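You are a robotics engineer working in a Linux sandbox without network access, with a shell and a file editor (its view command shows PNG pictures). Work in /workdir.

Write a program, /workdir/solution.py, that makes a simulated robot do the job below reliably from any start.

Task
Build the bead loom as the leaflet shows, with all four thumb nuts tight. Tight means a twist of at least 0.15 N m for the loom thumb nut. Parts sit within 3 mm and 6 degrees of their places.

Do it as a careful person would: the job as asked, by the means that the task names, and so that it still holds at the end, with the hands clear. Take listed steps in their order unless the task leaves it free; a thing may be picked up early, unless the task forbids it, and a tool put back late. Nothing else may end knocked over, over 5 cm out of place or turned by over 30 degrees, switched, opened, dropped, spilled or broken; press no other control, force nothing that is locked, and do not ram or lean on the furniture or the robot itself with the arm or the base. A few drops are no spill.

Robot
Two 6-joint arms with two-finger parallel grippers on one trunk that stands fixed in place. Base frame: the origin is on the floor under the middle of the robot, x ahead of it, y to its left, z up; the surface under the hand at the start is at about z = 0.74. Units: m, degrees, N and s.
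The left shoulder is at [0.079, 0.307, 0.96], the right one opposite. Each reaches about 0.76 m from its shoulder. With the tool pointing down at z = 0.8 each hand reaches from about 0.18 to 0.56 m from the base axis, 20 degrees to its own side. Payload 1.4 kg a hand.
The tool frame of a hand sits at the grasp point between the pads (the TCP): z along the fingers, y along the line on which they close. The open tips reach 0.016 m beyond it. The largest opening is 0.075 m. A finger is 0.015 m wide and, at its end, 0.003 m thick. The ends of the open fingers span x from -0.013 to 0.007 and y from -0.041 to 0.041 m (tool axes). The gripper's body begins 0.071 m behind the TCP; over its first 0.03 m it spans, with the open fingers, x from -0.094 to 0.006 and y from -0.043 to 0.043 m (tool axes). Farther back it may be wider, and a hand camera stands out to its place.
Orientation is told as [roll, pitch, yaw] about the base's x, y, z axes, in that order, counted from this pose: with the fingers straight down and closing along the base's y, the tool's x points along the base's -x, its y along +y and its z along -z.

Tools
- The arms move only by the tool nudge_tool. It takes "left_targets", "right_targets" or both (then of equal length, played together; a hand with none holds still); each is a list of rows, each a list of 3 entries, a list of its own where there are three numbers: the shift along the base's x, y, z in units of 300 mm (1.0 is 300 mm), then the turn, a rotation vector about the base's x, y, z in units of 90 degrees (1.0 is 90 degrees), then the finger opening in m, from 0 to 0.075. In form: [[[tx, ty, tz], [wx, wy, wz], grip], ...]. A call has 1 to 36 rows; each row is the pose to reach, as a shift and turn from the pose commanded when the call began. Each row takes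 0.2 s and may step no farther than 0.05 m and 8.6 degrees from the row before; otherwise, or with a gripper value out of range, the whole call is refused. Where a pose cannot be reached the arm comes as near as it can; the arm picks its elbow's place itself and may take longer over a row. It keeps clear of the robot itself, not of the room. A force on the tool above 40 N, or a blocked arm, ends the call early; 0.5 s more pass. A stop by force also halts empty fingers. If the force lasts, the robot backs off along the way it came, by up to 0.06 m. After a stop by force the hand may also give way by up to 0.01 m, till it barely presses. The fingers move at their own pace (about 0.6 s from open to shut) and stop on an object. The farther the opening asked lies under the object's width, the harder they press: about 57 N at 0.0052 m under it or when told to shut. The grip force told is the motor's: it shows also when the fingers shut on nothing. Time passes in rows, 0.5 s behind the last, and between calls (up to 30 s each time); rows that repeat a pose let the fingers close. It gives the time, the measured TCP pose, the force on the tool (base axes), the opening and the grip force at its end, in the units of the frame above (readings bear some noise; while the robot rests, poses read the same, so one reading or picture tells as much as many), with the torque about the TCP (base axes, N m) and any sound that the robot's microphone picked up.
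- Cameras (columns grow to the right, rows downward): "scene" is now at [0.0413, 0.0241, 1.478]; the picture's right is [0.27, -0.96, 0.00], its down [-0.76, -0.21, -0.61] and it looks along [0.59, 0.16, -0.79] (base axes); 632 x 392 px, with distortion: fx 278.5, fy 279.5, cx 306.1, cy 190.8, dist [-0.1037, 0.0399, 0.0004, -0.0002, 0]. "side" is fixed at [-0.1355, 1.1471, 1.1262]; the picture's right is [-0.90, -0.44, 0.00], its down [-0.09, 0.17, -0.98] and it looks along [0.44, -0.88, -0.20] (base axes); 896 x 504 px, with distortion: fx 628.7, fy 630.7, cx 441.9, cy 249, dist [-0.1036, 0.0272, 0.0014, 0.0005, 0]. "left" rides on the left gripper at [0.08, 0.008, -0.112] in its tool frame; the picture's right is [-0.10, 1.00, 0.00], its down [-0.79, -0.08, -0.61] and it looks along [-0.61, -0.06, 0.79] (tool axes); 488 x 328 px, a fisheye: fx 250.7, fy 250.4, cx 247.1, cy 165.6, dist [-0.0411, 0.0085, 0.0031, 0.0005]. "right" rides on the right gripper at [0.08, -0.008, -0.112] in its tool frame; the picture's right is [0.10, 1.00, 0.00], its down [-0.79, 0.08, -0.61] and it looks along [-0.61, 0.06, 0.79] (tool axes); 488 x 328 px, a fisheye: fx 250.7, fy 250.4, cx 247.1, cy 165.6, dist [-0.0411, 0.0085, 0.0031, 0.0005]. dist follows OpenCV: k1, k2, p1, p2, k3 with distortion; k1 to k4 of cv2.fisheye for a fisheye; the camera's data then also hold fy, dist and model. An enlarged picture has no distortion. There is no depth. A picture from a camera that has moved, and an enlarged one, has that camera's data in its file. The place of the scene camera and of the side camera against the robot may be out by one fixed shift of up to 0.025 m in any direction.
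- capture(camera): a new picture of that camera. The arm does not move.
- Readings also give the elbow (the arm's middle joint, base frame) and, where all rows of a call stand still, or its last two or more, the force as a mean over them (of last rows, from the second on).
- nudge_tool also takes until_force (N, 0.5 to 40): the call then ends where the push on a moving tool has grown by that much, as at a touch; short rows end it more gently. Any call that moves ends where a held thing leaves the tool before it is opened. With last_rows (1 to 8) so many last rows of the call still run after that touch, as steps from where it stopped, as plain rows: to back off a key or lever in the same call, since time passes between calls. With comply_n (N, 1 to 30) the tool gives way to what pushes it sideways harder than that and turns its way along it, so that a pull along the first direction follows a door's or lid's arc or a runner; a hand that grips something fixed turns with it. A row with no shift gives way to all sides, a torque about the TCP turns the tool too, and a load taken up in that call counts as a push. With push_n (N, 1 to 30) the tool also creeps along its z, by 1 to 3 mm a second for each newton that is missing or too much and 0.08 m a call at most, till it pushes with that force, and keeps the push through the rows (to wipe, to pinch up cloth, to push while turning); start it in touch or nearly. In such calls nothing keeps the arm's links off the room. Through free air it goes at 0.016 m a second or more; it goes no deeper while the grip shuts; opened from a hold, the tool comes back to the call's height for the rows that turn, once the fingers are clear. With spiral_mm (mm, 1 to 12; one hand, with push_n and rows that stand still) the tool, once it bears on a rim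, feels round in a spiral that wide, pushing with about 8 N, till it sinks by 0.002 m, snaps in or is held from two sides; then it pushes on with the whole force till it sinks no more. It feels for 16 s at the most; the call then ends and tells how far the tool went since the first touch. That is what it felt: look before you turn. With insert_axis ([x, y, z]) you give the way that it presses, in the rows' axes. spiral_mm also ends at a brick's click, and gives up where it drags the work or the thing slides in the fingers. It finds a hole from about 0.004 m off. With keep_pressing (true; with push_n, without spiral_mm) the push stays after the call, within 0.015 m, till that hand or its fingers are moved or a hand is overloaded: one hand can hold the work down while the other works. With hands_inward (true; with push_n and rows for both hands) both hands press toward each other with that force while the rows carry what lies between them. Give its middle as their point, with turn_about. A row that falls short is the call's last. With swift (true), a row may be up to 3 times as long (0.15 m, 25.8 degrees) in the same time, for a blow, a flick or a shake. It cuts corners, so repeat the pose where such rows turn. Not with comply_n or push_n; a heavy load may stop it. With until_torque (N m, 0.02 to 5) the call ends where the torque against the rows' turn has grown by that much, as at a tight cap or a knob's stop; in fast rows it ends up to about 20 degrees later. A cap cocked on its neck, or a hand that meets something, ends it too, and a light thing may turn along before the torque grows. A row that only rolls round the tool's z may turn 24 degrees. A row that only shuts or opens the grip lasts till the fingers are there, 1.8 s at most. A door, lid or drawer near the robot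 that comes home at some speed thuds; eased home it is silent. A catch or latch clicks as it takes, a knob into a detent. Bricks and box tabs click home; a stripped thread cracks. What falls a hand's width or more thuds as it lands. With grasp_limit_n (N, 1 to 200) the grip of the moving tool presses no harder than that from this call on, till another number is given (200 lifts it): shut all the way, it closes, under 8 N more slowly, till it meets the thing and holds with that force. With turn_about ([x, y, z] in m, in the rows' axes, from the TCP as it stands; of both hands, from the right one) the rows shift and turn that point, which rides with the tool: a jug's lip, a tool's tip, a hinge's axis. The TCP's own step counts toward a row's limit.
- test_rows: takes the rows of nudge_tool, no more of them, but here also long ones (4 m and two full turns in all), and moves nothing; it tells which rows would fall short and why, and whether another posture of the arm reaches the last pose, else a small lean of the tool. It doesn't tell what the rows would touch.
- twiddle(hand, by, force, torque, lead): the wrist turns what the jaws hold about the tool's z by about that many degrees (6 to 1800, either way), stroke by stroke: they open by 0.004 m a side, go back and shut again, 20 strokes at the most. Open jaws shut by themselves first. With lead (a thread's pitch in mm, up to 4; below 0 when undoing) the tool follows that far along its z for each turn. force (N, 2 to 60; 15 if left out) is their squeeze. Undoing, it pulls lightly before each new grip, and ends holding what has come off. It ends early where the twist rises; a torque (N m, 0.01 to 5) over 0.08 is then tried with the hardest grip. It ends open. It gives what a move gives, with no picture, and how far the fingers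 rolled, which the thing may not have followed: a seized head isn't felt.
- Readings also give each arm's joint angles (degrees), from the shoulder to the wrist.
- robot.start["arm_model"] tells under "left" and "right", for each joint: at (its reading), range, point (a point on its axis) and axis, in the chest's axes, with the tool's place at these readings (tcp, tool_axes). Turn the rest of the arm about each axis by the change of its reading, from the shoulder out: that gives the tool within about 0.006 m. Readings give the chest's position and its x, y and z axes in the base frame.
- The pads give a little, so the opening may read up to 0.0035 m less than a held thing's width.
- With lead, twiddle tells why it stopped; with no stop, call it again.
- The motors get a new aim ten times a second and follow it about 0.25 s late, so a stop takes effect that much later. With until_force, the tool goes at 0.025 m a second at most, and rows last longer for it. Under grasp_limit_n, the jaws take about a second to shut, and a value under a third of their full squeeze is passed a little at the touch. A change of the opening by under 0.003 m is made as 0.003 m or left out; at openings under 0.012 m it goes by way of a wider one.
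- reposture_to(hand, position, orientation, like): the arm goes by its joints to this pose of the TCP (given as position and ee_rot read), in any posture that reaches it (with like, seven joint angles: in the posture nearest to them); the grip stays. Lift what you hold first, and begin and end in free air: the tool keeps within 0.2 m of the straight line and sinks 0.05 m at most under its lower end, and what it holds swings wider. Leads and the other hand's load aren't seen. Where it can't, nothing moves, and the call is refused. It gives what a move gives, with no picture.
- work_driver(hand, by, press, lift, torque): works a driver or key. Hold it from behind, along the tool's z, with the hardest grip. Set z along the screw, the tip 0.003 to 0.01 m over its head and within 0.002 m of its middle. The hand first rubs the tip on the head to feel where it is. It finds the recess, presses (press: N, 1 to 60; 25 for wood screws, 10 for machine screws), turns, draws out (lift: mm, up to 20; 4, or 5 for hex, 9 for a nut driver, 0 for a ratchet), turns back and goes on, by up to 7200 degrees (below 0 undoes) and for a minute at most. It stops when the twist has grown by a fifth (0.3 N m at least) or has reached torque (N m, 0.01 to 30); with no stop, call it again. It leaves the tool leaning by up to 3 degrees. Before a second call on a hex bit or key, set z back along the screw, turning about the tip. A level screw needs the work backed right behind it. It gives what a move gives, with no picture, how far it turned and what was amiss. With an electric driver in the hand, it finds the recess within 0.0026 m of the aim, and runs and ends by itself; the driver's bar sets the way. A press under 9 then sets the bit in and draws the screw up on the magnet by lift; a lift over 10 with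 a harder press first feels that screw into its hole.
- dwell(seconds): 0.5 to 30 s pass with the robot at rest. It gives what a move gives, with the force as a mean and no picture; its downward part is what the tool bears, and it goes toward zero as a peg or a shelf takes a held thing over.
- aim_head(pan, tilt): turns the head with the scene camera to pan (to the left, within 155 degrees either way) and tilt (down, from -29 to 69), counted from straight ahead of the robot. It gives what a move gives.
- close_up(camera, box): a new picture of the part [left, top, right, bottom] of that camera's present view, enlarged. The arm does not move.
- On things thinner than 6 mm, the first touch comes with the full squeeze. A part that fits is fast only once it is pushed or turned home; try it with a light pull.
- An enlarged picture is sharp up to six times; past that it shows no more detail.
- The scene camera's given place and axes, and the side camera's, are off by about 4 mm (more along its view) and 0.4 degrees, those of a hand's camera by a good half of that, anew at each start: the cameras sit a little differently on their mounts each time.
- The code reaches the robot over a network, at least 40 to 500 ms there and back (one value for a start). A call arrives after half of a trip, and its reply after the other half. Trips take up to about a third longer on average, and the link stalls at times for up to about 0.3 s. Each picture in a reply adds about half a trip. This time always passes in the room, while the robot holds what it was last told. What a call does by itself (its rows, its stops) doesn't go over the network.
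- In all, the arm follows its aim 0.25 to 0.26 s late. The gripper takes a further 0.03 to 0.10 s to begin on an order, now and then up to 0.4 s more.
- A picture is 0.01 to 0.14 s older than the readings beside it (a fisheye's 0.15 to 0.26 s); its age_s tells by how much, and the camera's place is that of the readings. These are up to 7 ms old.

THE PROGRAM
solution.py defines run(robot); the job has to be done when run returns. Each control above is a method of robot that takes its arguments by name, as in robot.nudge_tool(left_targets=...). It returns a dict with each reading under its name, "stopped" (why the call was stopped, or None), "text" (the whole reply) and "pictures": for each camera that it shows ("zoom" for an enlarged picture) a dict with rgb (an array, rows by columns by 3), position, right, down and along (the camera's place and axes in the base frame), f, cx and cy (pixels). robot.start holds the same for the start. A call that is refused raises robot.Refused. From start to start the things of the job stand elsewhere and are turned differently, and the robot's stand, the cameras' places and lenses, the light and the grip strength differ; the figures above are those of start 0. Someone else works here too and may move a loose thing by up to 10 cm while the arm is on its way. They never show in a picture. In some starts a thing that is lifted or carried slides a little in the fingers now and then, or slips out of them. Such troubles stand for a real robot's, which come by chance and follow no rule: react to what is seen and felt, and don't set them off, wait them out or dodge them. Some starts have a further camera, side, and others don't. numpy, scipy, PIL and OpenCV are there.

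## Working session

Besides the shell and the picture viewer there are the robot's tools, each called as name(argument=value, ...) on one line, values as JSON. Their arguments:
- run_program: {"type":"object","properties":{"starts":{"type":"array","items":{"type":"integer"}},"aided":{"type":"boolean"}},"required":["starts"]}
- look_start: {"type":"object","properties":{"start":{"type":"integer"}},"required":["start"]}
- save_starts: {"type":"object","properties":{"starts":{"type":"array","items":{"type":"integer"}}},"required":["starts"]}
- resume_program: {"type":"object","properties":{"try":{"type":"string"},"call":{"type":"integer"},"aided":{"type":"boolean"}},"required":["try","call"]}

Start 0 reads:
t: 0.0
left_position: [0.2955, 0.4091, 0.965]
left_ee_rot: [0.7, 0.2, 0.1]
left_wrist_force: [0.1, -0.2, 0.4]
left_moment: [0.0, -0.04, 0.01]
left_grip_width: 0.0749
left_grip_force: 0.1
left_joint angles: [-21.0, 6.1, 0.0, 101.6, 72.2, 90.7, -20.8]
left_elbow: [0.105, 0.317, 1.2232]
right_position: [0.3172, -0.235, 0.9701]
right_ee_rot: [0.4, -0.2, 0.1]
right_wrist_force: [0.3, 0.1, -0.3]
right_moment: [-0.02, -0.02, 0.0]
right_grip_width: 0.0749
right_grip_force: 0.1
right_joint angles: [12.1, 7.6, 0.0, 98.7, 73.4, 89.7, 12.0]
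right_elbow: [0.114, -0.2879, 1.2222]
chest position: [-0.0002, 0.0001, 0.96]
chest axes: [[1.0, 0.0, 0.0], [0.0, 1.0, 0.0], [0.0, 0.0, 1.0]]
head pan, tilt: [15.4, 52.5]
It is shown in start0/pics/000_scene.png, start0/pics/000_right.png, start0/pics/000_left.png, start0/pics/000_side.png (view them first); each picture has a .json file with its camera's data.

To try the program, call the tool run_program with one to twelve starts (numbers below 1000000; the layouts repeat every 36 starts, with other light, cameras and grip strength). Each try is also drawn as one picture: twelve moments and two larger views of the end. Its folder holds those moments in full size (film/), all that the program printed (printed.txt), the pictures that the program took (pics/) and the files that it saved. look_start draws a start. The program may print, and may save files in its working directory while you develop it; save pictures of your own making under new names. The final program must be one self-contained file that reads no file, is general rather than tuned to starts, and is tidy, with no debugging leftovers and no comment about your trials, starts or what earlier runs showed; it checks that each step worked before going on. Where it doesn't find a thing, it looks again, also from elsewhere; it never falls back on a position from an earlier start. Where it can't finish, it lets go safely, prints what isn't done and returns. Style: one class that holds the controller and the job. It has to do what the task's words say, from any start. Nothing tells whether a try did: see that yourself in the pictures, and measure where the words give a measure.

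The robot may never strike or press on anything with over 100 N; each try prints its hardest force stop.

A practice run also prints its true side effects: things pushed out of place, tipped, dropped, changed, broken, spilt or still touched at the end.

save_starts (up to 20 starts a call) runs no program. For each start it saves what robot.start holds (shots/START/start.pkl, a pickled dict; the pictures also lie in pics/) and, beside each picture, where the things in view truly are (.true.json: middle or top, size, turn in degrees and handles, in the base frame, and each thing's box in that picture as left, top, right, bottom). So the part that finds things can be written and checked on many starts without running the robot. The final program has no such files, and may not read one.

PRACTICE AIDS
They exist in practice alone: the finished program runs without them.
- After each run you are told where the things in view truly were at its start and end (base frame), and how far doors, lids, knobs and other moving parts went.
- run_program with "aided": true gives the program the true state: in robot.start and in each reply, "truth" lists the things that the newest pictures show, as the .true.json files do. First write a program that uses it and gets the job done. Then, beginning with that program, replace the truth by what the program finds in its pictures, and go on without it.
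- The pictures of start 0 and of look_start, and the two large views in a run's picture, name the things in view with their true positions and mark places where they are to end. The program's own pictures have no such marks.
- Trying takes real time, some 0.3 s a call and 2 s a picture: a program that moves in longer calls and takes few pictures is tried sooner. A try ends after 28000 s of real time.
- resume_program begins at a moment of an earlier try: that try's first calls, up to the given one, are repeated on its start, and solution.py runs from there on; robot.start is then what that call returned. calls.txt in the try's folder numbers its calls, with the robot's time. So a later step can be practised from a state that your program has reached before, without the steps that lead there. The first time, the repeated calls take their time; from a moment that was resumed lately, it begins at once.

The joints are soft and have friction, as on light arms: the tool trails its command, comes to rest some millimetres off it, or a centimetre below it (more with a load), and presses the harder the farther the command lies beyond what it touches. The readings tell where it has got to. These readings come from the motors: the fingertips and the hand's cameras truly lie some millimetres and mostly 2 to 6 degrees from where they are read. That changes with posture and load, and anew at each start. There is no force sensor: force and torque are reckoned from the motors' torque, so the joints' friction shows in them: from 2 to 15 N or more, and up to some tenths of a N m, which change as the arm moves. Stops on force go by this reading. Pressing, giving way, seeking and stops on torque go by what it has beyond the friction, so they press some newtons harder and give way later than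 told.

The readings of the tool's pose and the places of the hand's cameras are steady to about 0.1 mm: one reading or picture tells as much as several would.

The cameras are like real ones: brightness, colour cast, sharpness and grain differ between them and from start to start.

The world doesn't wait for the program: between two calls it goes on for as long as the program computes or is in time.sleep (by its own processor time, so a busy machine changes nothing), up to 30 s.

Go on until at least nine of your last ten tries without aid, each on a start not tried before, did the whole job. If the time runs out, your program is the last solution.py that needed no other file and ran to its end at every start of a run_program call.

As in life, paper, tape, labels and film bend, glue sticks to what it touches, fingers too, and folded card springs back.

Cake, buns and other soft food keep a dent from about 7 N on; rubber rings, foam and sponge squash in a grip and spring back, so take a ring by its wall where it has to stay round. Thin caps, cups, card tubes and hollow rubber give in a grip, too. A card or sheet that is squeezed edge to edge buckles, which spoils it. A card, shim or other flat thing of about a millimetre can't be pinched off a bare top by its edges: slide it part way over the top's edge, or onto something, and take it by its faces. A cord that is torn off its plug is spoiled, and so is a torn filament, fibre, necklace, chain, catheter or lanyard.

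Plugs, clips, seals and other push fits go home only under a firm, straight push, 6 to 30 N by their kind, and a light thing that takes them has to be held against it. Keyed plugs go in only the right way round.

```bash
cd /workdir; ls -laR . | head -50; for f in start0/pics/*.json; do echo $f; cat $f; echo; done; nproc; free -g; python3 -c "import cv2, scipy, numpy; print(cv2.__version__, scipy.__version__, numpy.__version__)"; pip list 2>/dev/null
```

```text
.:
total 16
drwxr-xr-x  4 agent agent 4096 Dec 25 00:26 .
drwxr-xr-x 22 root  root  4096 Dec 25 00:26 ..
drwxr-xr-x  2 agent agent 4096 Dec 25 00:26 pics
drwxr-xr-x  3 agent agent 4096 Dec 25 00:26 start0

./pics:
total 8
drwxr-xr-x 2 agent agent 4096 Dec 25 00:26 .
drwxr-xr-x 4 agent agent 4096 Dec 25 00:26 ..

./start0:
total 12
drwxr-xr-x 3 agent agent 4096 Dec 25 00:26 .
drwxr-xr-x 4 agent agent 4096 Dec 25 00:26 ..
drwxr-xr-x 2 agent agent 4096 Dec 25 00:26 pics

./start0/pics:
total 1384
drwxr-xr-x 2 agent agent   4096 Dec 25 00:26 .
drwxr-xr-x 3 agent agent   4096 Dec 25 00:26 ..
-rw-r--r-- 1 agent agent    272 Jan  1  1970 000_left.json
-rw-r--r-- 1 agent agent 242918 Jan  1  1970 000_left.png
-rw-r--r-- 1 agent agent    272 Jan  1  1970 000_right.json
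-rw-r--r-- 1 agent agent 220125 Jan  1  1970 000_right.png
-rw-r--r-- 1 agent agent    276 Jan  1  1970 000_scene.json
-rw-r--r-- 1 agent agent 356072 Jan  1  1970 000_scene.png
-rw-r--r-- 1 agent agent    277 Jan  1  1970 000_side.json
-rw-r--r-- 1 agent agent 567112 Jan  1  1970 000_side.png
start0/pics/000_left.json
{"position": [0.2168, 0.4161, 1.078], "right": [0.0964, 0.9952, 0.0109], "down": [0.7894, -0.0831, 0.6081], "along": [0.6062, -0.05, -0.7937], "f": 250.7, "cx": 247.1, "cy": 165.6, "fy": 250.4, "dist": [-0.0411, 0.0085, 0.0031, 0.0005], "model": "fisheye", "age_s": 0.208}
start0/pics/000_right.json
{"position": [0.237, -0.2435, 1.0819], "right": [-0.0986, 0.9951, 0.0055], "down": [0.7855, 0.0745, 0.6144], "along": [0.611, 0.0649, -0.789], "f": 250.7, "cx": 247.1, "cy": 165.6, "fy": 250.4, "dist": [-0.0411, 0.0085, 0.0031, 0.0005], "model": "fisheye", "age_s": 0.243}
start0/pics/000_scene.json
{"position": [0.0413, 0.0241, 1.478], "right": [0.2655, -0.9641, 0.0], "down": [-0.7648, -0.2106, -0.6089], "along": [0.5871, 0.1617, -0.7932], "f": 278.5, "cx": 306.1, "cy": 190.8, "fy": 279.5, "dist": [-0.1037, 0.0399, 0.0004, -0.0002, 0], "model": "radial", "age_s": 0.076}
start0/pics/000_side.json
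{"position": [-0.1355, 1.1471, 1.1262], "right": [-0.8958, -0.4445, 0.0], "down": [-0.0867, 0.1747, -0.9808], "along": [0.4359, -0.8786, -0.195], "f": 628.7, "cx": 441.9, "cy": 249.0, "fy": 630.7, "dist": [-0.1036, 0.0272, 0.0014, 0.0005, 0], "model": "radial", "age_s": 0.085}
2
               total        used        free      shared  buff/cache   available
Mem:               3           0           3           0           0           3
Swap:              0           0           0
4.12.0 1.16.1 2.3.5
```

View /workdir/start0/pics/000_scene.png

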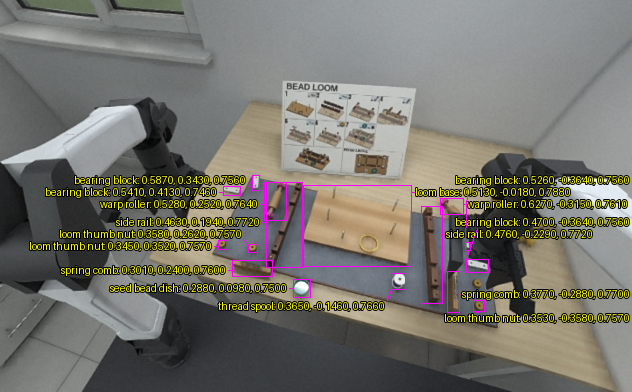

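View /workdir/start0/pics/000_right.png

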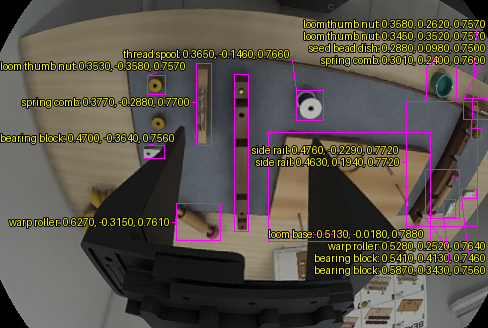

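View /workdir/start0/pics/000_left.png

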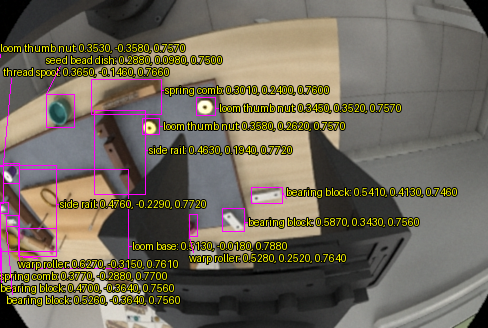

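View /workdir/start0/pics/000_side.png

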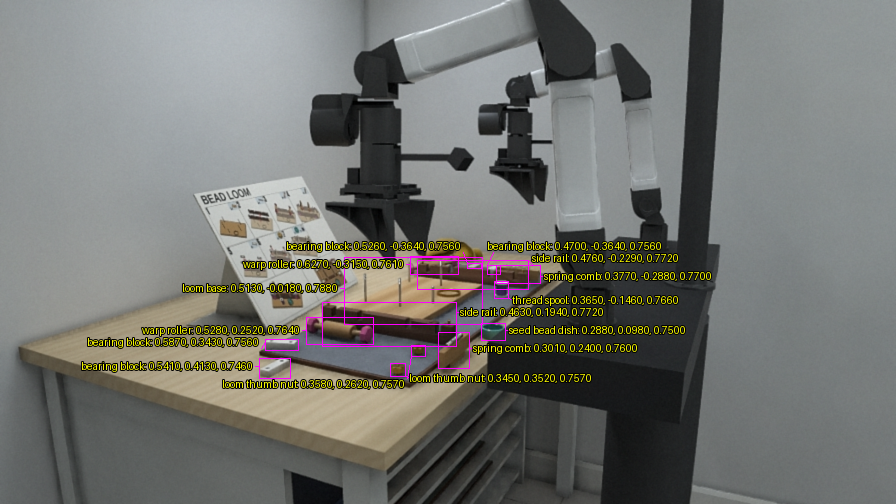

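save_starts(starts=[0,1,2,3,4,5,6,7,8,9,10,11,12,13,14,15,16,17,18,19])

```text
shots/0: start.pkl, pics/000_scene.true.json, pics/000_right.true.json, pics/000_left.true.json, pics/000_side.true.json
shots/1: start.pkl, pics/000_scene.true.json, pics/000_right.true.json, pics/000_left.true.json, pics/000_side.true.json
shots/2: start.pkl, pics/000_scene.true.json, pics/000_right.true.json, pics/000_left.true.json, pics/000_side.true.json
shots/3: start.pkl, pics/000_scene.true.json, pics/000_right.true.json, pics/000_left.true.json, pics/000_side.true.json
shots/4: start.pkl, pics/000_scene.true.json, pics/000_right.true.json, pics/000_left.true.json, pics/000_side.true.json
shots/5: start.pkl, pics/000_scene.true.json, pics/000_right.true.json, pics/000_left.true.json, pics/000_side.true.json
shots/6: start.pkl, pics/000_scene.true.json, pics/000_right.true.json, pics/000_left.true.json, pics/000_side.true.json
shots/7: start.pkl, pics/000_scene.true.json, pics/000_right.true.json, pics/000_left.true.json, pics/000_side.true.json
shots/8: start.pkl, pics/000_scene.true.json, pics/000_right.true.json, pics/000_left.true.json, pics/000_side.true.json
shots/9: start.pkl, pics/000_scene.true.json, pics/000_right.true.json, pics/000_left.true.json, pics/000_side.true.json
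shots/10: start.pkl, pics/000_scene.true.json, pics/000_right.true.json, pics/000_left.true.json, pics/000_side.true.json
shots/11: start.pkl, pics/000_scene.true.json, pics/000_right.true.json, pics/000_left.true.json, pics/000_side.true.json
shots/12: start.pkl, pics/000_scene.true.json, pics/000_right.true.json, pics/000_left.true.json, pics/000_side.true.json
shots/13: start.pkl, pics/000_scene.true.json, pics/000_right.true.json, pics/000_left.true.json, pics/000_side.true.json
shots/14: start.pkl, pics/000_scene.true.json, pics/000_right.true.json, pics/000_left.true.json, pics/000_side.true.json
shots/15: start.pkl, pics/000_scene.true.json, pics/000_right.true.json, pics/000_left.true.json, pics/000_side.true.json
shots/16: start.pkl, pics/000_scene.true.json, pics/000_right.true.json, pics/000_left.true.json, pics/000_side.true.json
shots/17: start.pkl, pics/000_scene.true.json, pics/000_right.true.json, pics/000_left.true.json, pics/000_side.true.json
shots/18: start.pkl, pics/000_scene.true.json, pics/000_right.true.json, pics/000_left.true.json, pics/000_side.true.json
shots/19: start.pkl, pics/000_scene.true.json, pics/000_right.true.json, pics/000_left.true.json, pics/000_side.true.json
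```

```bash
cd /workdir; cat > solution.py <<'EOF'
import numpy as np
from PIL import Image
def run(robot):
    print(robot.start.keys())
    print(robot.start['text'])
    print(robot.start['arm_model'])
    print([m for m in dir(robot)])
    for i,box in enumerate([[275,75,425,185],[280,88,350,135],[345,88,420,135],[278,118,350,175],[345,120,420,180],[295,175,420,275],[205,165,310,285],[410,185,530,325]]):
        r=robot.close_up(camera='scene',box=box)
        z=r['pictures']['zoom']
        print({k:v for k,v in z.items() if k!='rgb'}, z['rgb'].shape)
        print(r['text'])
EOF
```

```text
(no output)
```

run_program(starts=[0], aided=true)

```text
start 0: the program ran to its end; ended at 4 s after 8 calls; force stops 0; side effects: none; picture: runs/002_start0/film.png
truly, at the start (base frame, m): loom base middle [0.513, -0.018, 0.788], turned -90.0 degrees; side rail middle [0.463, 0.194, 0.772], turned 0.0 degrees; warp roller middle [0.528, 0.252, 0.764], turned -90.0 degrees; spring comb middle [0.301, 0.24, 0.76], turned -178.0 degrees; side rail middle [0.476, -0.229, 0.772], turned -175.0 degrees; warp roller middle [0.627, -0.315, 0.761], turned -50.0 degrees; spring comb middle [0.377, -0.288, 0.77], turned -90.0 degrees; bearing block middle [0.541, 0.413, 0.746], turned 92.0 degrees; bearing block middle [0.587, 0.343, 0.756], turned -162.0 degrees; bearing block middle [0.47, -0.364, 0.756], turned -90.0 degrees; bearing block middle [0.526, -0.364, 0.756], turned -90.0 degrees; thread spool middle [0.365, -0.146, 0.766], turned -11.0 degrees; seed bead dish middle [0.288, 0.098, 0.75], turned -58.0 degrees; loom thumb nut middle [0.345, 0.352, 0.757], turned -59.0 degrees; loom thumb nut middle [0.358, 0.262, 0.757], turned 79.0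 degrees; loom thumb nut middle [0.353, -0.358, 0.757], turned 0.0 degrees
truly, at the end (base frame, m): loom base middle [0.513, -0.018, 0.788], turned -90.0 degrees; side rail middle [0.463, 0.194, 0.772], turned 0.0 degrees; warp roller middle [0.528, 0.252, 0.764], turned -90.0 degrees; spring comb middle [0.301, 0.24, 0.76], turned -178.0 degrees; side rail middle [0.476, -0.229, 0.772], turned -175.0 degrees; warp roller middle [0.627, -0.315, 0.761], turned -50.0 degrees; spring comb middle [0.377, -0.288, 0.77], turned -90.0 degrees; bearing block middle [0.541, 0.413, 0.746], turned 92.0 degrees; bearing block middle [0.587, 0.343, 0.756], turned -162.0 degrees; bearing block middle [0.47, -0.364, 0.756], turned -90.0 degrees; bearing block middle [0.526, -0.364, 0.756], turned -90.0 degrees; thread spool middle [0.365, -0.146, 0.766], turned -11.0 degrees; seed bead dish middle [0.288, 0.098, 0.75], turned -58.0 degrees; loom thumb nut middle [0.345, 0.352, 0.757], turned -59.0 degrees; loom thumb nut middle [0.358, 0.262, 0.757], turned 79.0 degrees; loom thumb nut middle [0.353, -0.358, 0.757], turned 0.0 degrees
x__', '__repr__', '__setattr__', '__sizeof__', '__static_attributes__', '__str__', '__subclasshook__', '__weakref__', '_answer', '_n', 'start']
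{'position': array([0.0413, 0.0241, 1.478 ]), 'right': array([ 0.2655, -0.9641,  0.    ]), 'down': array([-0.7648, -0.2106, -0.6089]), 'along': array([ 0.5871,  0.1617, -0.7932]), 'f': 953.7, 'cx': 159.3, 'cy': 409.3, 'age_s': 0.084} (389, 632, 3)
3.42 times; it has an f, cx and cy of its own
{'position': array([0.0413, 0.0241, 1.478 ]), 'right': array([ 0.2655, -0.9641,  0.    ]), 'down': array([-0.7648, -0.2106, -0.6089]), 'along': array([ 0.5871,  0.1617, -0.7932]), 'f': 2245.8, 'cx': 242.6, 'cy': 839.9, 'age_s': 0.085} (389, 632, 3)
8.06 times; it has an f, cx and cy of its own
{'position': array([0.0413, 0.0241, 1.478 ]), 'right': array([ 0.2655, -0.9641,  0.    ]), 'down': array([-0.7648, -0.2106, -0.6089]), 'along': array([ 0.5871,  0.1617, -0.7932]), 'f': 2185.8, 'cx': -298.7, 'cy': 828.6, 'age_s': 0.063} (389, 632, 3)
7.85 times; it has an f, cx and cy of its own
{'position': array([0.0413, 0.0241, 1.478 ]), 'right': array([ 0.2655, -0.9641,  0.    ]), 'down': array([-0.7648, -0.2106, -0.6089]), 'along': array([ 0.5871,  0.1617, -0.7932]), 'f': 1884.1, 'cx': 261.9, 'cy': 495.6, 'age_s': 0.081} (389, 632, 3)
6.77 times; it has an f, cx and cy of its own
{'position': array([0.0413, 0.0241, 1.478 ]), 'right': array([ 0.2655, -0.9641,  0.    ]), 'down': array([-0.7648, -0.2106, -0.6089]), 'along': array([ 0.5871,  0.1617, -0.7932]), 'f': 1765.0, 'cx': -177.3, 'cy': 457.5, 'age_s': 0.092} (389, 632, 3)
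6.34 times; it has an f, cx and cy of its own
{'position': array([0.0413, 0.0241, 1.478 ]), 'right': array([ 0.2655, -0.9641,  0.    ]), 'down': array([-0.7648, -0.2106, -0.6089]), 'along': array([ 0.5871,  0.1617, -0.7932]), 'f': 1061.7, 'cx': 114.5, 'cy': 61.2, 'age_s': 0.08} (389, 632, 3)
3.81 times; it has an f, cx and cy of its own
{'position': array([0.0413, 0.0241, 1.478 ]), 'right': array([ 0.2655, -0.9641,  0.    ]), 'down': array([-0.7648, -0.2106, -0.6089]), 'along': array([ 0.5871,  0.1617, -0.7932]), 'f': 887.0, 'cx': 474.5, 'cy': 83.1, 'age_s': 0.085} (389, 632, 3)
3.18 times; it has an f, cx and cy of its own
{'position': array([0.0413, 0.0241, 1.478 ]), 'right': array([ 0.2655, -0.9641,  0.    ]), 'down': array([-0.7648, -0.2106, -0.6089]), 'along': array([ 0.5871,  0.1617, -0.7932]), 'f': 728.2, 'cx': -134.7, 'cy': 16.0, 'age_s': 0.083} (389, 632, 3)
2.61 times; it has an f, cx and cy of its own
```

```bash
cd /workdir; ls -R runs | head -60; head -c 6000 runs/002_start0/printed.txt; cat shots/0/pics/000_scene.true.json; cat runs/002_start0/calls.txt
```

```text
runs:
002_start0

runs/002_start0:
calls.txt
film
film.png
pics
printed.txt
solution.py

runs/002_start0/film:
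00_0s.png
01_0s.png
02_0s.png
03_0s.png
04_0s.png
05_0s.png
06_4s.png
07_4s.png
08_4s.png
09_4s.png
10_4s.png
11_4s.png

runs/002_start0/pics:
000_left.json
000_left.png
000_right.json
000_right.png
000_scene.json
000_scene.png
000_side.json
000_side.png
001_zoom.json
001_zoom.png
002_zoom.json
002_zoom.png
003_zoom.json
003_zoom.png
004_zoom.json
004_zoom.png
005_zoom.json
005_zoom.png
006_zoom.json
006_zoom.png
007_zoom.json
007_zoom.png
008_zoom.json
008_zoom.png
dict_keys(['stopped', 'text', 't', 'left_position', 'left_ee_rot', 'left_wrist_force', 'left_moment', 'left_grip_width', 'left_grip_force', 'left_joint angles', 'left_elbow', 'right_position', 'right_ee_rot', 'right_wrist_force', 'right_moment', 'right_grip_width', 'right_grip_force', 'right_joint angles', 'right_elbow', 'chest position', 'chest axes', 'head pan, tilt', 'truth', 'pictures', 'arm_model'])
t: 0.0
left_position: [0.2955, 0.4091, 0.965]
left_ee_rot: [0.7, 0.2, 0.1]
left_wrist_force: [0.1, -0.2, 0.4]
left_moment: [0.0, -0.04, 0.01]
left_grip_width: 0.0749
left_grip_force: 0.1
left_joint angles: [-21.0, 6.1, 0.0, 101.6, 72.2, 90.7, -20.8]
left_elbow: [0.105, 0.317, 1.2232]
right_position: [0.3172, -0.235, 0.9701]
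right_ee_rot: [0.4, -0.2, 0.1]
right_wrist_force: [0.3, 0.1, -0.3]
right_moment: [-0.02, -0.02, 0.0]
right_grip_width: 0.0749
right_grip_force: 0.1
right_joint angles: [12.1, 7.6, 0.0, 98.7, 73.4, 89.7, 12.0]
right_elbow: [0.114, -0.2879, 1.2222]
chest position: [-0.0002, 0.0001, 0.96]
chest axes: [[1.0, 0.0, 0.0], [0.0, 1.0, 0.0], [0.0, 0.0, 1.0]]
head pan, tilt: [15.4, 52.5]
{'left': {'at': [-20.95, 6.07, 0.0, 101.63, 72.2, 90.73, -20.85], 'range': [[-148.0, 173.0], [-88.0, 118.0], [0.0, 0.0], [2.0, 175.0], [-88.0, 88.0], [2.0, 178.0], [-118.0, 118.0]], 'point': [[0.06, 0.3, -0.0409], [0.0787, 0.3071, 0.0], [0.0787, 0.3071, 0.0], [0.1048, 0.3171, 0.2625], [0.3398, 0.4071, 0.2452], [0.3768, 0.4213, 0.1712], [0.3398, 0.4076, 0.1359]], 'axis': [[0.0, 0.0, -1.0], [-0.3576, 0.9339, 0.0], [0.0, 0.0, 0.0], [-0.3576, 0.9339, 0.0], [-0.3576, 0.9339, 0.0], [0.9339, 0.3576, 0.0016], [0.0031, -0.0124, 0.9999]], 'slides': [False, False, False, False, False, False, False], 'tcp': [0.2954, 0.4091, 0.005], 'tool_axes': [[-1.0, -0.0018, 0.003], [-0.0018, 0.9999, 0.0124], [-0.0031, 0.0124, -0.9999]]}, 'right': {'at': [12.06, 7.61, 0.0, 98.67, 73.45, 89.69, 11.98], 'range': [[-148.0, 173.0], [-88.0, 118.0], [0.0, 0.0], [2.0, 175.0], [-88.0, 88.0], [2.0, 178.0], [-118.0, 118.0]], 'point': [[0.06, -0.3, -0.0409], [0.0796, -0.2958, 0.0], [0.0796, -0.2958, 0.0], [0.1137, -0.2885, 0.2617], [0.3602, -0.2358, 0.2506], [0.3991, -0.2275, 0.1768], [0.3606, -0.2355, 0.1413]], 'axis': [[0.0, 0.0, 1.0], [-0.209, 0.9779, 0.0], [0.0, 0.0, 0.0], [-0.209, 0.9779, 0.0], [-0.209, 0.9779, 0.0], [-0.9779, -0.209, -0.0049], [0.0036, 0.0064, -1.0]], 'slides': [False, False, False, False, False, False, False], 'tcp': [0.3171, -0.2348, 0.0102], 'tool_axes': [[-1.0, -0.0014, -0.0036], [-0.0014, 1.0, 0.0064], [0.0036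, 0.0064, -1.0]]}}
['Refused', '__class__', '__delattr__', '__dict__', '__dir__', '__doc__', '__eq__', '__firstlineno__', '__format__', '__ge__', '__getattr__', '__getattribute__', '__getstate__', '__gt__', '__hash__', '__init__', '__init_subclass__', '__le__', '__lt__', '__module__', '__ne__', '__new__', '__reduce__', '__reduce_ex__', '__repr__', '__setattr__', '__sizeof__', '__static_attributes__', '__str__', '__subclasshook__', '__weakref__', '_answer', '_n', 'start']
{'position': array([0.0413, 0.0241, 1.478 ]), 'right': array([ 0.2655, -0.9641,  0.    ]), 'down': array([-0.7648, -0.2106, -0.6089]), 'along': array([ 0.5871,  0.1617, -0.7932]), 'f': 953.7, 'cx': 159.3, 'cy': 409.3, 'age_s': 0.084} (389, 632, 3)
3.42 times; it has an f, cx and cy of its own
{'position': array([0.0413, 0.0241, 1.478 ]), 'right': array([ 0.2655, -0.9641,  0.    ]), 'down': array([-0.7648, -0.2106, -0.6089]), 'along': array([ 0.5871,  0.1617, -0.7932]), 'f': 2245.8, 'cx': 242.6, 'cy': 839.9, 'age_s': 0.085} (389, 632, 3)
8.06 times; it has an f, cx and cy of its own
{'position': array([0.0413, 0.0241, 1.478 ]), 'right': array([ 0.2655, -0.9641,  0.    ]), 'down': array([-0.7648, -0.2106, -0.6089]), 'along': array([ 0.5871,  0.1617, -0.7932]), 'f': 2185.8, 'cx': -298.7, 'cy': 828.6, 'age_s': 0.063} (389, 632, 3)
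7.85 times; it has an f, cx and cy of its own
{'position': array([0.0413, 0.0241, 1.478 ]), 'right': array([ 0.2655, -0.9641,  0.    ]), 'down': array([-0.7648, -0.2106, -0.6089]), 'along': array([ 0.5871,  0.1617, -0.7932]), 'f': 1884.1, 'cx': 261.9, 'cy': 495.6, 'age_s': 0.081} (389, 632, 3)
6.77 times; it has an f, cx and cy of its own
{'position': array([0.0413, 0.0241, 1.478 ]), 'right': array([ 0.2655, -0.9641,  0.    ]), 'down': array([-0.7648, -0.2106, -0.6089]), 'along': array([ 0.5871,  0.1617, -0.7932]), 'f': 1765.0, 'cx': -177.3, 'cy': 457.5, 'age_s': 0.092} (389, 632, 3)
6.34 times; it has an f, cx and cy of its own
{'position': array([0.0413, 0.0241, 1.478 ]), 'right': array([ 0.2655, -0.9641,  0.    ]), 'down': array([-0.7648, -0.2106, -0.6089]), 'along': array([ 0.5871,  0.1617, -0.7932]), 'f': 1061.7, 'cx': 114.5, 'cy': 61.2, 'age_s': 0.08} (389, 632, 3)
3.81 times; it has an f, cx and cy of its own
{'position': array([0.0413, 0.0241, 1.478 ]), 'right': array([ 0.2655, -0.9641,  0.    ]), 'down': array([-0.7648, -0.2106, -0.6089]), 'along': array([ 0.5871,  0.1617, -0.7932]), 'f': 887.0, 'cx': 474.5, 'cy': 83.1, 'age_s': 0.085} (389, 632, 3)
3.18 times; it has an f, cx and cy of its own
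{'position': array([0.0413, 0.0241, 1.478 ]), 'right': array([ 0.2655, -0.9641,  0.    ]), 'down': array([-0.7648, -0.2106, -0.6089]), 'along': array([ 0.5871,  0.1617, -0.7932]), 'f': 728.2, 'cx': -134.7, 'cy': 16.0, 'age_s': 0.083} (389, 632, 3)
2.61 times; it has an f, cx and cy of its own
{"time_s": 0.0, "things": [{"name": "loom base", "centre": [0.513, -0.018, 0.788], "size": [0.3, 0.184, 0.076], "yaw": -90.0, "tilt": 0, "foot_top_z": [0.75, 0.826], "box": [303, 185, 411, 266]}, {"name": "side rail", "centre": [0.463, 0.194, 0.772], "size": [0.28, 0.018, 0.045], "yaw": 0.0, "tilt": 0, "foot_top_z": [0.75, 0.795], "box": [266, 182, 302, 267]}, {"name": "warp roller", "centre": [0.528, 0.252, 0.764], "size": [0.029, 0.131, 0.029], "yaw": -90.0, "tilt": 0, "foot_top_z": [0.75, 0.779], "box": [264, 182, 286, 220]}, {"name": "spring comb", "centre": [0.301, 0.24, 0.76], "size": [0.012, 0.108, 0.041], "yaw": -178.0, "tilt": 0, "foot_top_z": [0.74, 0.78], "box": [232, 260, 272, 276]}, {"name": "side rail", "centre": [0.476, -0.229, 0.772], "size": [0.28, 0.018, 0.045], "yaw": -175.0, "tilt": 0, "foot_top_z": [0.75, 0.795], "box": [421, 206, 442, 303]}, {"name": "warp roller", "centre": [0.627, -0.315, 0.761], "size": [0.029, 0.131, 0.029], "yaw": -50.0, "tilt": 6, "foot_top_z": [0.74, 0.782], "box": [440, 198, 463, 214]}, {"name": "spring comb", "centre": [0.377, -0.288, 0.77], "size": [0.012, 0.108, 0.041], "yaw": -90.0, "tilt": 0, "foot_top_z": [0.75, 0.79], "box": [447, 271, 459, 312]}, {"name": "bearing block", "centre": [0.541, 0.413, 0.746], "size": [0.054, 0.018, 0.012], "yaw": 92.0, "tilt": 0, "foot_top_z": [0.74, 0.752], "box": [223, 186, 240, 195]}, {"name": "bearing block", "centre": [0.587, 0.343, 0.756], "size": [0.054, 0.018, 0.012], "yaw": -162.0, "tilt": 0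, "foot_top_z": [0.75, 0.762], "box": [252, 175, 259, 190]}, {"name": "bearing block", "centre": [0.47, -0.364, 0.756], "size": [0.054, 0.018, 0.012], "yaw": -90.0, "tilt": 0, "foot_top_z": [0.75, 0.762], "box": [466, 259, 488, 272]}, {"name": "bearing block", "centre": [0.526, -0.364, 0.756], "size": [0.054, 0.018, 0.012], "yaw": -90.0, "tilt": 0, "foot_top_z": [0.75, 0.762], "box": [465, 242, 470, 250]}, {"name": "thread spool", "centre": [0.365, -0.146, 0.766], "size": [0.03, 0.03, 0.032], "yaw": -11.0, "tilt": 0, "foot_top_z": [0.75, 0.782], "box": [391, 273, 405, 289]}, {"name": "seed bead dish", "centre": [0.288, 0.098, 0.75], "size": [0.044, 0.044, 0.02], "yaw": -58.0, "tilt": 0, "foot_top_z": [0.74, 0.76], "box": [293, 279, 310, 297]}, {"name": "loom thumb nut", "centre": [0.345, 0.352, 0.757], "size": [0.021, 0.02, 0.014], "yaw": -59.0, "tilt": 0, "foot_top_z": [0.75, 0.764], "box": [218, 240, 227, 249]}, {"name": "loom thumb nut", "centre": [0.358, 0.262, 0.757], "size": [0.021, 0.02, 0.014], "yaw": 79.0, "tilt": 0, "foot_top_z": [0.75, 0.764], "box": [248, 244, 257, 252]}, {"name": "loom thumb nut", "centre": [0.353, -0.358, 0.757], "size": [0.021, 0.02, 0.014], "yaw": 0.0, "tilt": 0, "foot_top_z": [0.75, 0.764], "box": [473, 300, 484, 311]}]}1 0.2 s close_up
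2 0.8 s close_up
3 1.4 s close_up
4 2.0 s close_up
5 2.5 s close_up
6 3.0 s close_up
7 3.6 s close_up
8 4.1 s close_up
```

View /workdir/runs/002_start0/pics/001_zoom.png

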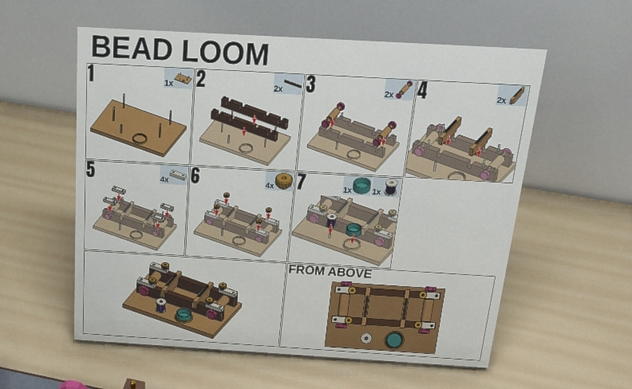

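View /workdir/runs/002_start0/pics/002_zoom.png

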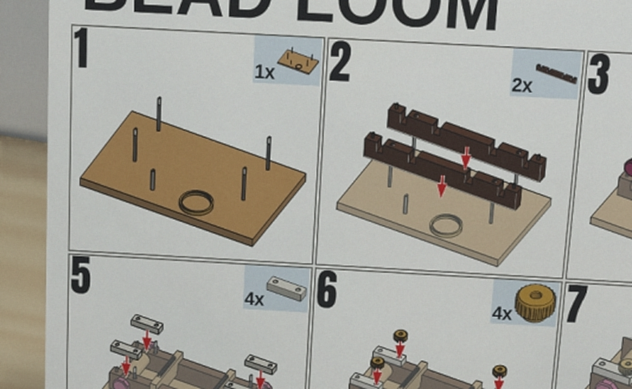

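View /workdir/runs/002_start0/pics/003_zoom.png

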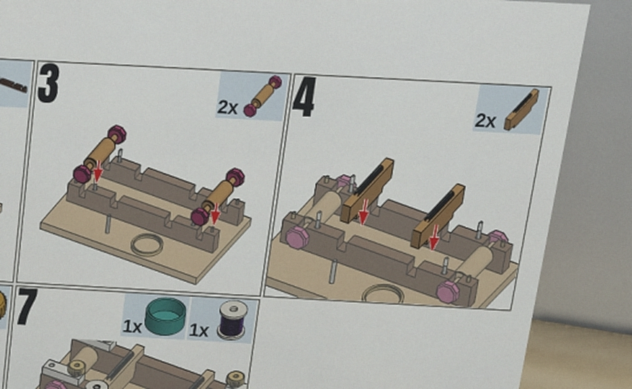

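View /workdir/runs/002_start0/pics/004_zoom.png

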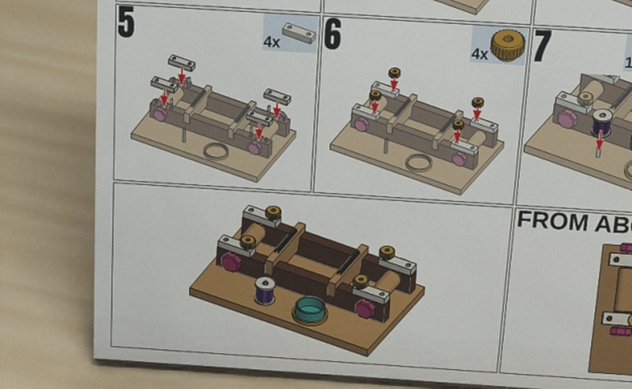

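View /workdir/runs/002_start0/pics/005_zoom.png

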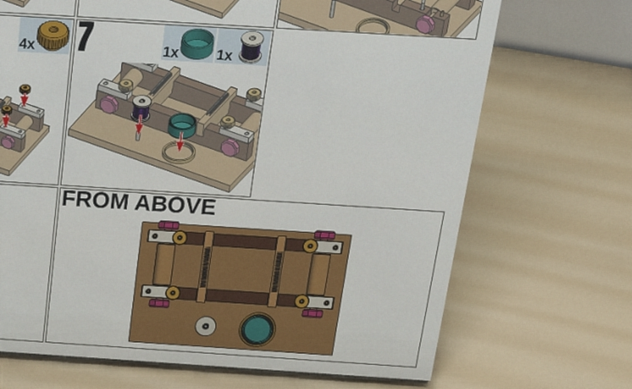

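View /workdir/runs/002_start0/pics/006_zoom.png

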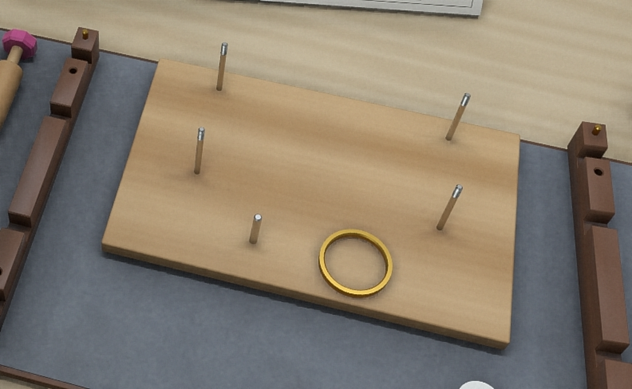

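View /workdir/runs/002_start0/pics/007_zoom.png

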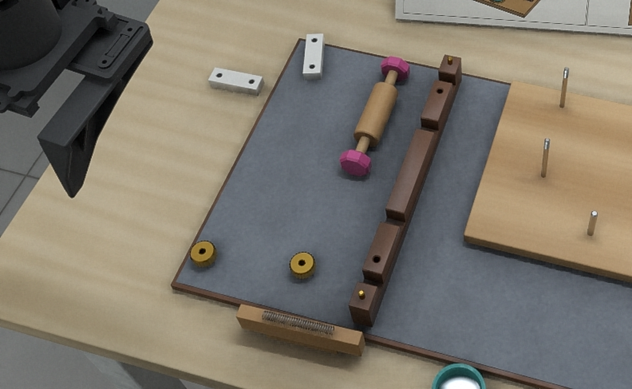

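View /workdir/runs/002_start0/film.png

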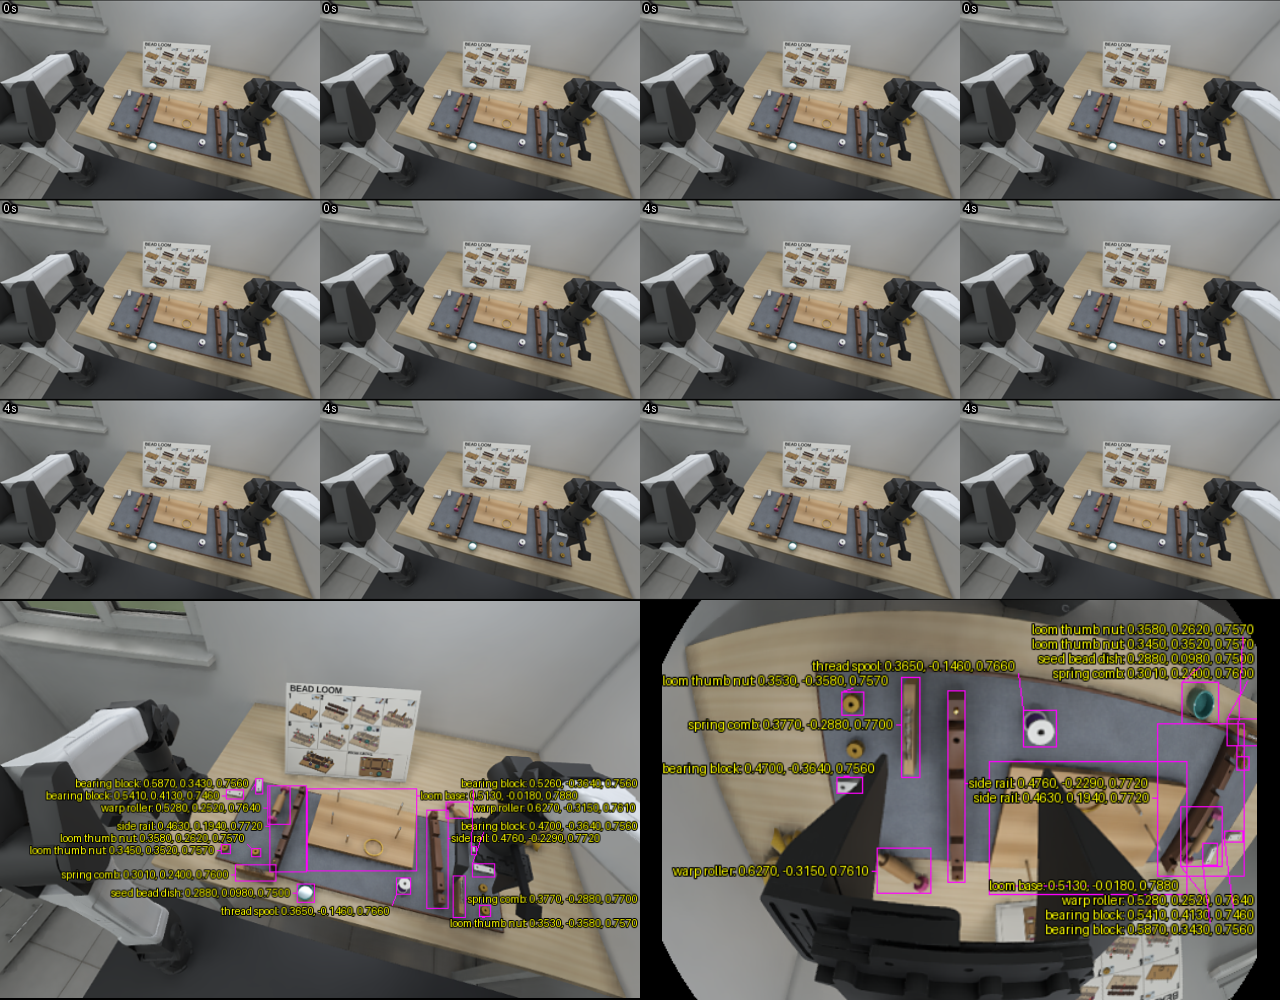

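```bash
cd /workdir; mkdir -p tmp; cat > tmp/mont.py <<'EOF'
import sys,pickle,numpy as np
from PIL import Image, ImageDraw
def mont(ims,cols,out,labels=None):
    w=max(i.width for i in ims);h=max(i.height for i in ims)
    rows=(len(ims)+cols-1)//cols
    M=Image.new('RGB',(w*cols,h*rows))
    for k,i in enumerate(ims):
        M.paste(i,((k%cols)*w,(k//cols)*h))
        if labels: ImageDraw.Draw(M).text(((k%cols)*w+3,(k//cols)*h+3),str(labels[k]),fill=(255,255,0))
    M.save(out)
if __name__=='__main__':
    out=sys.argv[1];cols=int(sys.argv[2])
    mont([Image.open(f).convert('RGB') for f in sys.argv[3:]],cols,out,[f.split('/')[-1] for f in sys.argv[3:]])
EOF
python3 - <<'EOF'
import sys;sys.path.insert(0,'tmp')
from mont import *
import json
for k in range(2):
    ims=[];ls=[]
    for s in range(1+k*9,10+k*9):
        d=pickle.load(open(f'shots/{s}/start.pkl','rb'))
        ims.append(Image.fromarray(d['pictures']['scene']['rgb']));ls.append(s)
    mont(ims,3,f'tmp/m{k}.png',ls)
for s in range(20):
    d=pickle.load(open(f'shots/{s}/start.pkl','rb'))
    print(s,list(d['pictures']),d['pictures']['scene']['rgb'].shape,d['pictures']['left']['rgb'].shape,d['pictures']['scene']['f'],d['pictures']['left']['f'],d['pictures']['scene']['position'],d['head pan, tilt'],d['left_position'],d['right_position'],d['chest position'])
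    T=json.load(open(f'shots/{s}/pics/000_scene.true.json'))['things']
    print('   ',[(t['centre'],t['size'],t['yaw']) for t in T if t['name']=='loom base'])
EOF
```

```text
0 ['scene', 'right', 'left', 'side'] (392, 632, 3) (328, 488, 3) 278.5 250.7 [0.0413 0.0241 1.478 ] [15.4, 52.5] [0.2955, 0.4091, 0.965] [0.3172, -0.235, 0.9701] [-0.0002, 0.0001, 0.96]
    [([0.513, -0.018, 0.788], [0.3, 0.184, 0.076], -90.0)]
1 ['scene', 'right', 'left', 'side'] (392, 632, 3) (328, 488, 3) 258.3 250.7 [0.0348 0.0017 1.4678] [1.2, 59.3] [0.2923, 0.4151, 0.9678] [0.3145, -0.2373, 1.0135] [0.0002, -0.0001, 0.9599]
    [([0.513, -0.018, 0.788], [0.3, 0.184, 0.076], -90.0)]
2 ['scene', 'right', 'left', 'side'] (392, 632, 3) (328, 488, 3) 299.3 250.7 [ 1.9400e-02 -1.0000e-03  1.4557e+00] [-0.8, 68.8] [0.2667, 0.0568, 0.9705] [0.2406, -0.4869, 1.0157] [0.0001, -0.0001, 0.9602]
    [([0.513, -0.018, 0.788], [0.3, 0.184, 0.076], -90.0)]
3 ['scene', 'right', 'left', 'side'] (392, 632, 3) (328, 488, 3) 290.6 250.7 [0.0253 0.0143 1.4609] [11.4, 64.5] [0.3117, 0.1168, 0.9712] [0.247, -0.48, 0.9694] [-0.0002, -0.0, 0.96]
    [([0.58, 0.021, 0.788], [0.3, 0.184, 0.076], 100.0)]
4 ['scene', 'right', 'left', 'side'] (392, 632, 3) (328, 488, 3) 306.0 250.7 [ 0.0412 -0.0172  1.476 ] [-11.2, 53.8] [0.2915, 0.4156, 0.9683] [0.3254, -0.2237, 0.9908] [0.0, 0.0001, 0.96]
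    [([0.513, -0.018, 0.788], [0.3, 0.184, 0.076], -90.0)]
5 ['scene', 'right', 'left', 'side'] (392, 632, 3) (328, 488, 3) 260.0 250.7 [0.0411 0.0088 1.4746] [5.8, 54.7] [0.2614, 0.4612, 1.0259] [0.2611, -0.4613, 1.0143] [0.0001, -0.0, 0.9599]
    [([0.661, 0.074, 0.787], [0.3, 0.184, 0.076], 92.0)]
6 ['scene', 'right', 'left', 'side'] (392, 632, 3) (328, 488, 3) 270.7 250.7 [ 0.0401 -0.0045  1.4732] [-3.0, 55.6] [0.2697, 0.4535, 0.9681] [0.3124, -0.1158, 0.9699] [-0.0002, -0.0001, 0.96]
    [([0.613, 0.032, 0.788], [0.3, 0.184, 0.076], -90.0)]
7 ['scene', 'right', 'left', 'side'] (392, 632, 3) (328, 488, 3) 257.3 250.7 [ 0.0352 -0.0068  1.4684] [-4.8, 58.9] [0.2905, 0.416, 0.9676] [0.3181, -0.2328, 0.9704] [-0.0002, 0.0001, 0.9599]
    [([0.563, -0.018, 0.788], [0.3, 0.184, 0.076], -90.0)]
8 ['scene', 'right', 'left', 'side'] (392, 632, 3) (328, 488, 3) 266.7 250.7 [0.0397 0.0023 1.4727] [1.6, 55.9] [0.2843, 0.4255, 0.9668] [0.2332, -0.4968, 0.9693] [-0.0001, -0.0002, 0.9601]
    [([0.613, -0.018, 0.788], [0.3, 0.184, 0.076], -90.0)]
9 ['scene', 'right', 'left', 'side'] (392, 632, 3) (328, 488, 3) 268.6 250.7 [ 0.0474 -0.0171  1.4834] [-10.4, 49.1] [0.2764, 0.4373, 0.9661] [0.3267, -0.2194, 1.0009] [0.0001, -0.0, 0.9601]
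    [([0.563, 0.032, 0.788], [0.3, 0.184, 0.076], -90.0)]
10 ['scene', 'right', 'left', 'side'] (392, 632, 3) (328, 488, 3) 313.7 250.7 [ 0.0364 -0.0024  1.4693] [-1.7, 58.3] [0.2852, 0.4319, 0.9678] [0.2363, -0.493, 1.0106] [-0.0, -0.0001, 0.96]
    [([0.613, -0.018, 0.788], [0.3, 0.184, 0.076], -90.0)]
11 ['scene', 'right', 'left', 'side'] (392, 632, 3) (328, 488, 3) 259.3 250.7 [ 0.0384 -0.0038  1.4714] [-2.6, 56.9] [0.2982, 0.4021, 0.9673] [0.2829, -0.2755, 1.0293] [0.0001, 0.0001, 0.96]
    [([0.613, -0.068, 0.788], [0.3, 0.184, 0.076], -90.0)]
12 ['scene', 'right', 'left', 'side'] (392, 632, 3) (328, 488, 3) 281.8 250.7 [0.0528 0.0185 1.4915] [10.6, 44.4] [0.2582, 0.4682, 0.9689] [0.2651, -0.4571, 0.9691] [-0.0, -0.0001, 0.96]
    [([0.613, 0.082, 0.788], [0.3, 0.184, 0.076], -90.0)]
13 ['scene', 'right', 'left', 'side'] (392, 632, 3) (328, 488, 3) 288.6 250.7 [0.0162 0.0202 1.4557] [18.0, 68.8] [0.3212, 0.0919, 0.9701] [0.2508, -0.4782, 1.0276] [-0.0, 0.0002, 0.9602]
    [([0.513, 0.032, 0.788], [0.3, 0.184, 0.076], -90.0)]
14 ['scene', 'right', 'left', 'side'] (392, 632, 3) (328, 488, 3) 270.3 250.7 [ 0.0226 -0.0019  1.4579] [-1.5, 66.9] [0.278, 0.4363, 0.9671] [0.242, -0.485, 0.9689] [0.0001, 0.0, 0.9599]
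    [([0.613, -0.018, 0.788], [0.3, 0.184, 0.076], -90.0)]
15 ['scene', 'right', 'left', 'side'] (392, 632, 3) (328, 488, 3) 327.8 250.7 [0.0458 0.0258 1.4841] [15.7, 48.8] [0.3116, 0.1187, 1.0002] [0.2513, -0.4811, 0.9691] [-0.0, 0.0, 0.9599]
    [([0.613, -0.018, 0.788], [0.3, 0.184, 0.076], -90.0)]
16 ['scene', 'right', 'left', 'side'] (392, 632, 3) (328, 488, 3) 348.4 250.7 [0.0345 0.0054 1.4677] [3.8, 59.4] [0.2836, 0.4304, 0.9678] [0.3231, -0.2263, 0.9997] [-0.0, 0.0001, 0.9602]
    [([0.513, -0.018, 0.788], [0.3, 0.184, 0.076], -90.0)]
17 ['scene', 'right', 'left', 'side'] (392, 632, 3) (328, 488, 3) 307.5 250.7 [0.0369 0.0238 1.4732] [16.0, 55.6] [0.2566, 0.0951, 1.0118] [0.2377, -0.4924, 0.969] [0.0001, -0.0002, 0.96]
    [([0.52, -0.021, 0.788], [0.3, 0.184, 0.076], -91.0)]
18 ['scene', 'right', 'left', 'side'] (392, 632, 3) (328, 488, 3) 345.2 250.7 [ 0.0488 -0.0052  1.4834] [-3.1, 49.2] [0.275, 0.4457, 0.9703] [0.2475, -0.479, 0.9693] [-0.0001, 0.0001, 0.9599]
    [([0.644, 0.008, 0.788], [0.3, 0.184, 0.076], 87.0)]
19 ['scene', 'right', 'left', 'side'] (392, 632, 3) (328, 488, 3) 270.6 250.7 [0.0238 0.0086 1.4591] [7.0, 65.9] [0.2963, 0.1555, 1.0073] [0.2638, -0.4639, 0.998] [-0.0, -0.0001, 0.9601]
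    [([0.513, 0.032, 0.788], [0.3, 0.184, 0.076], -90.0)]
```

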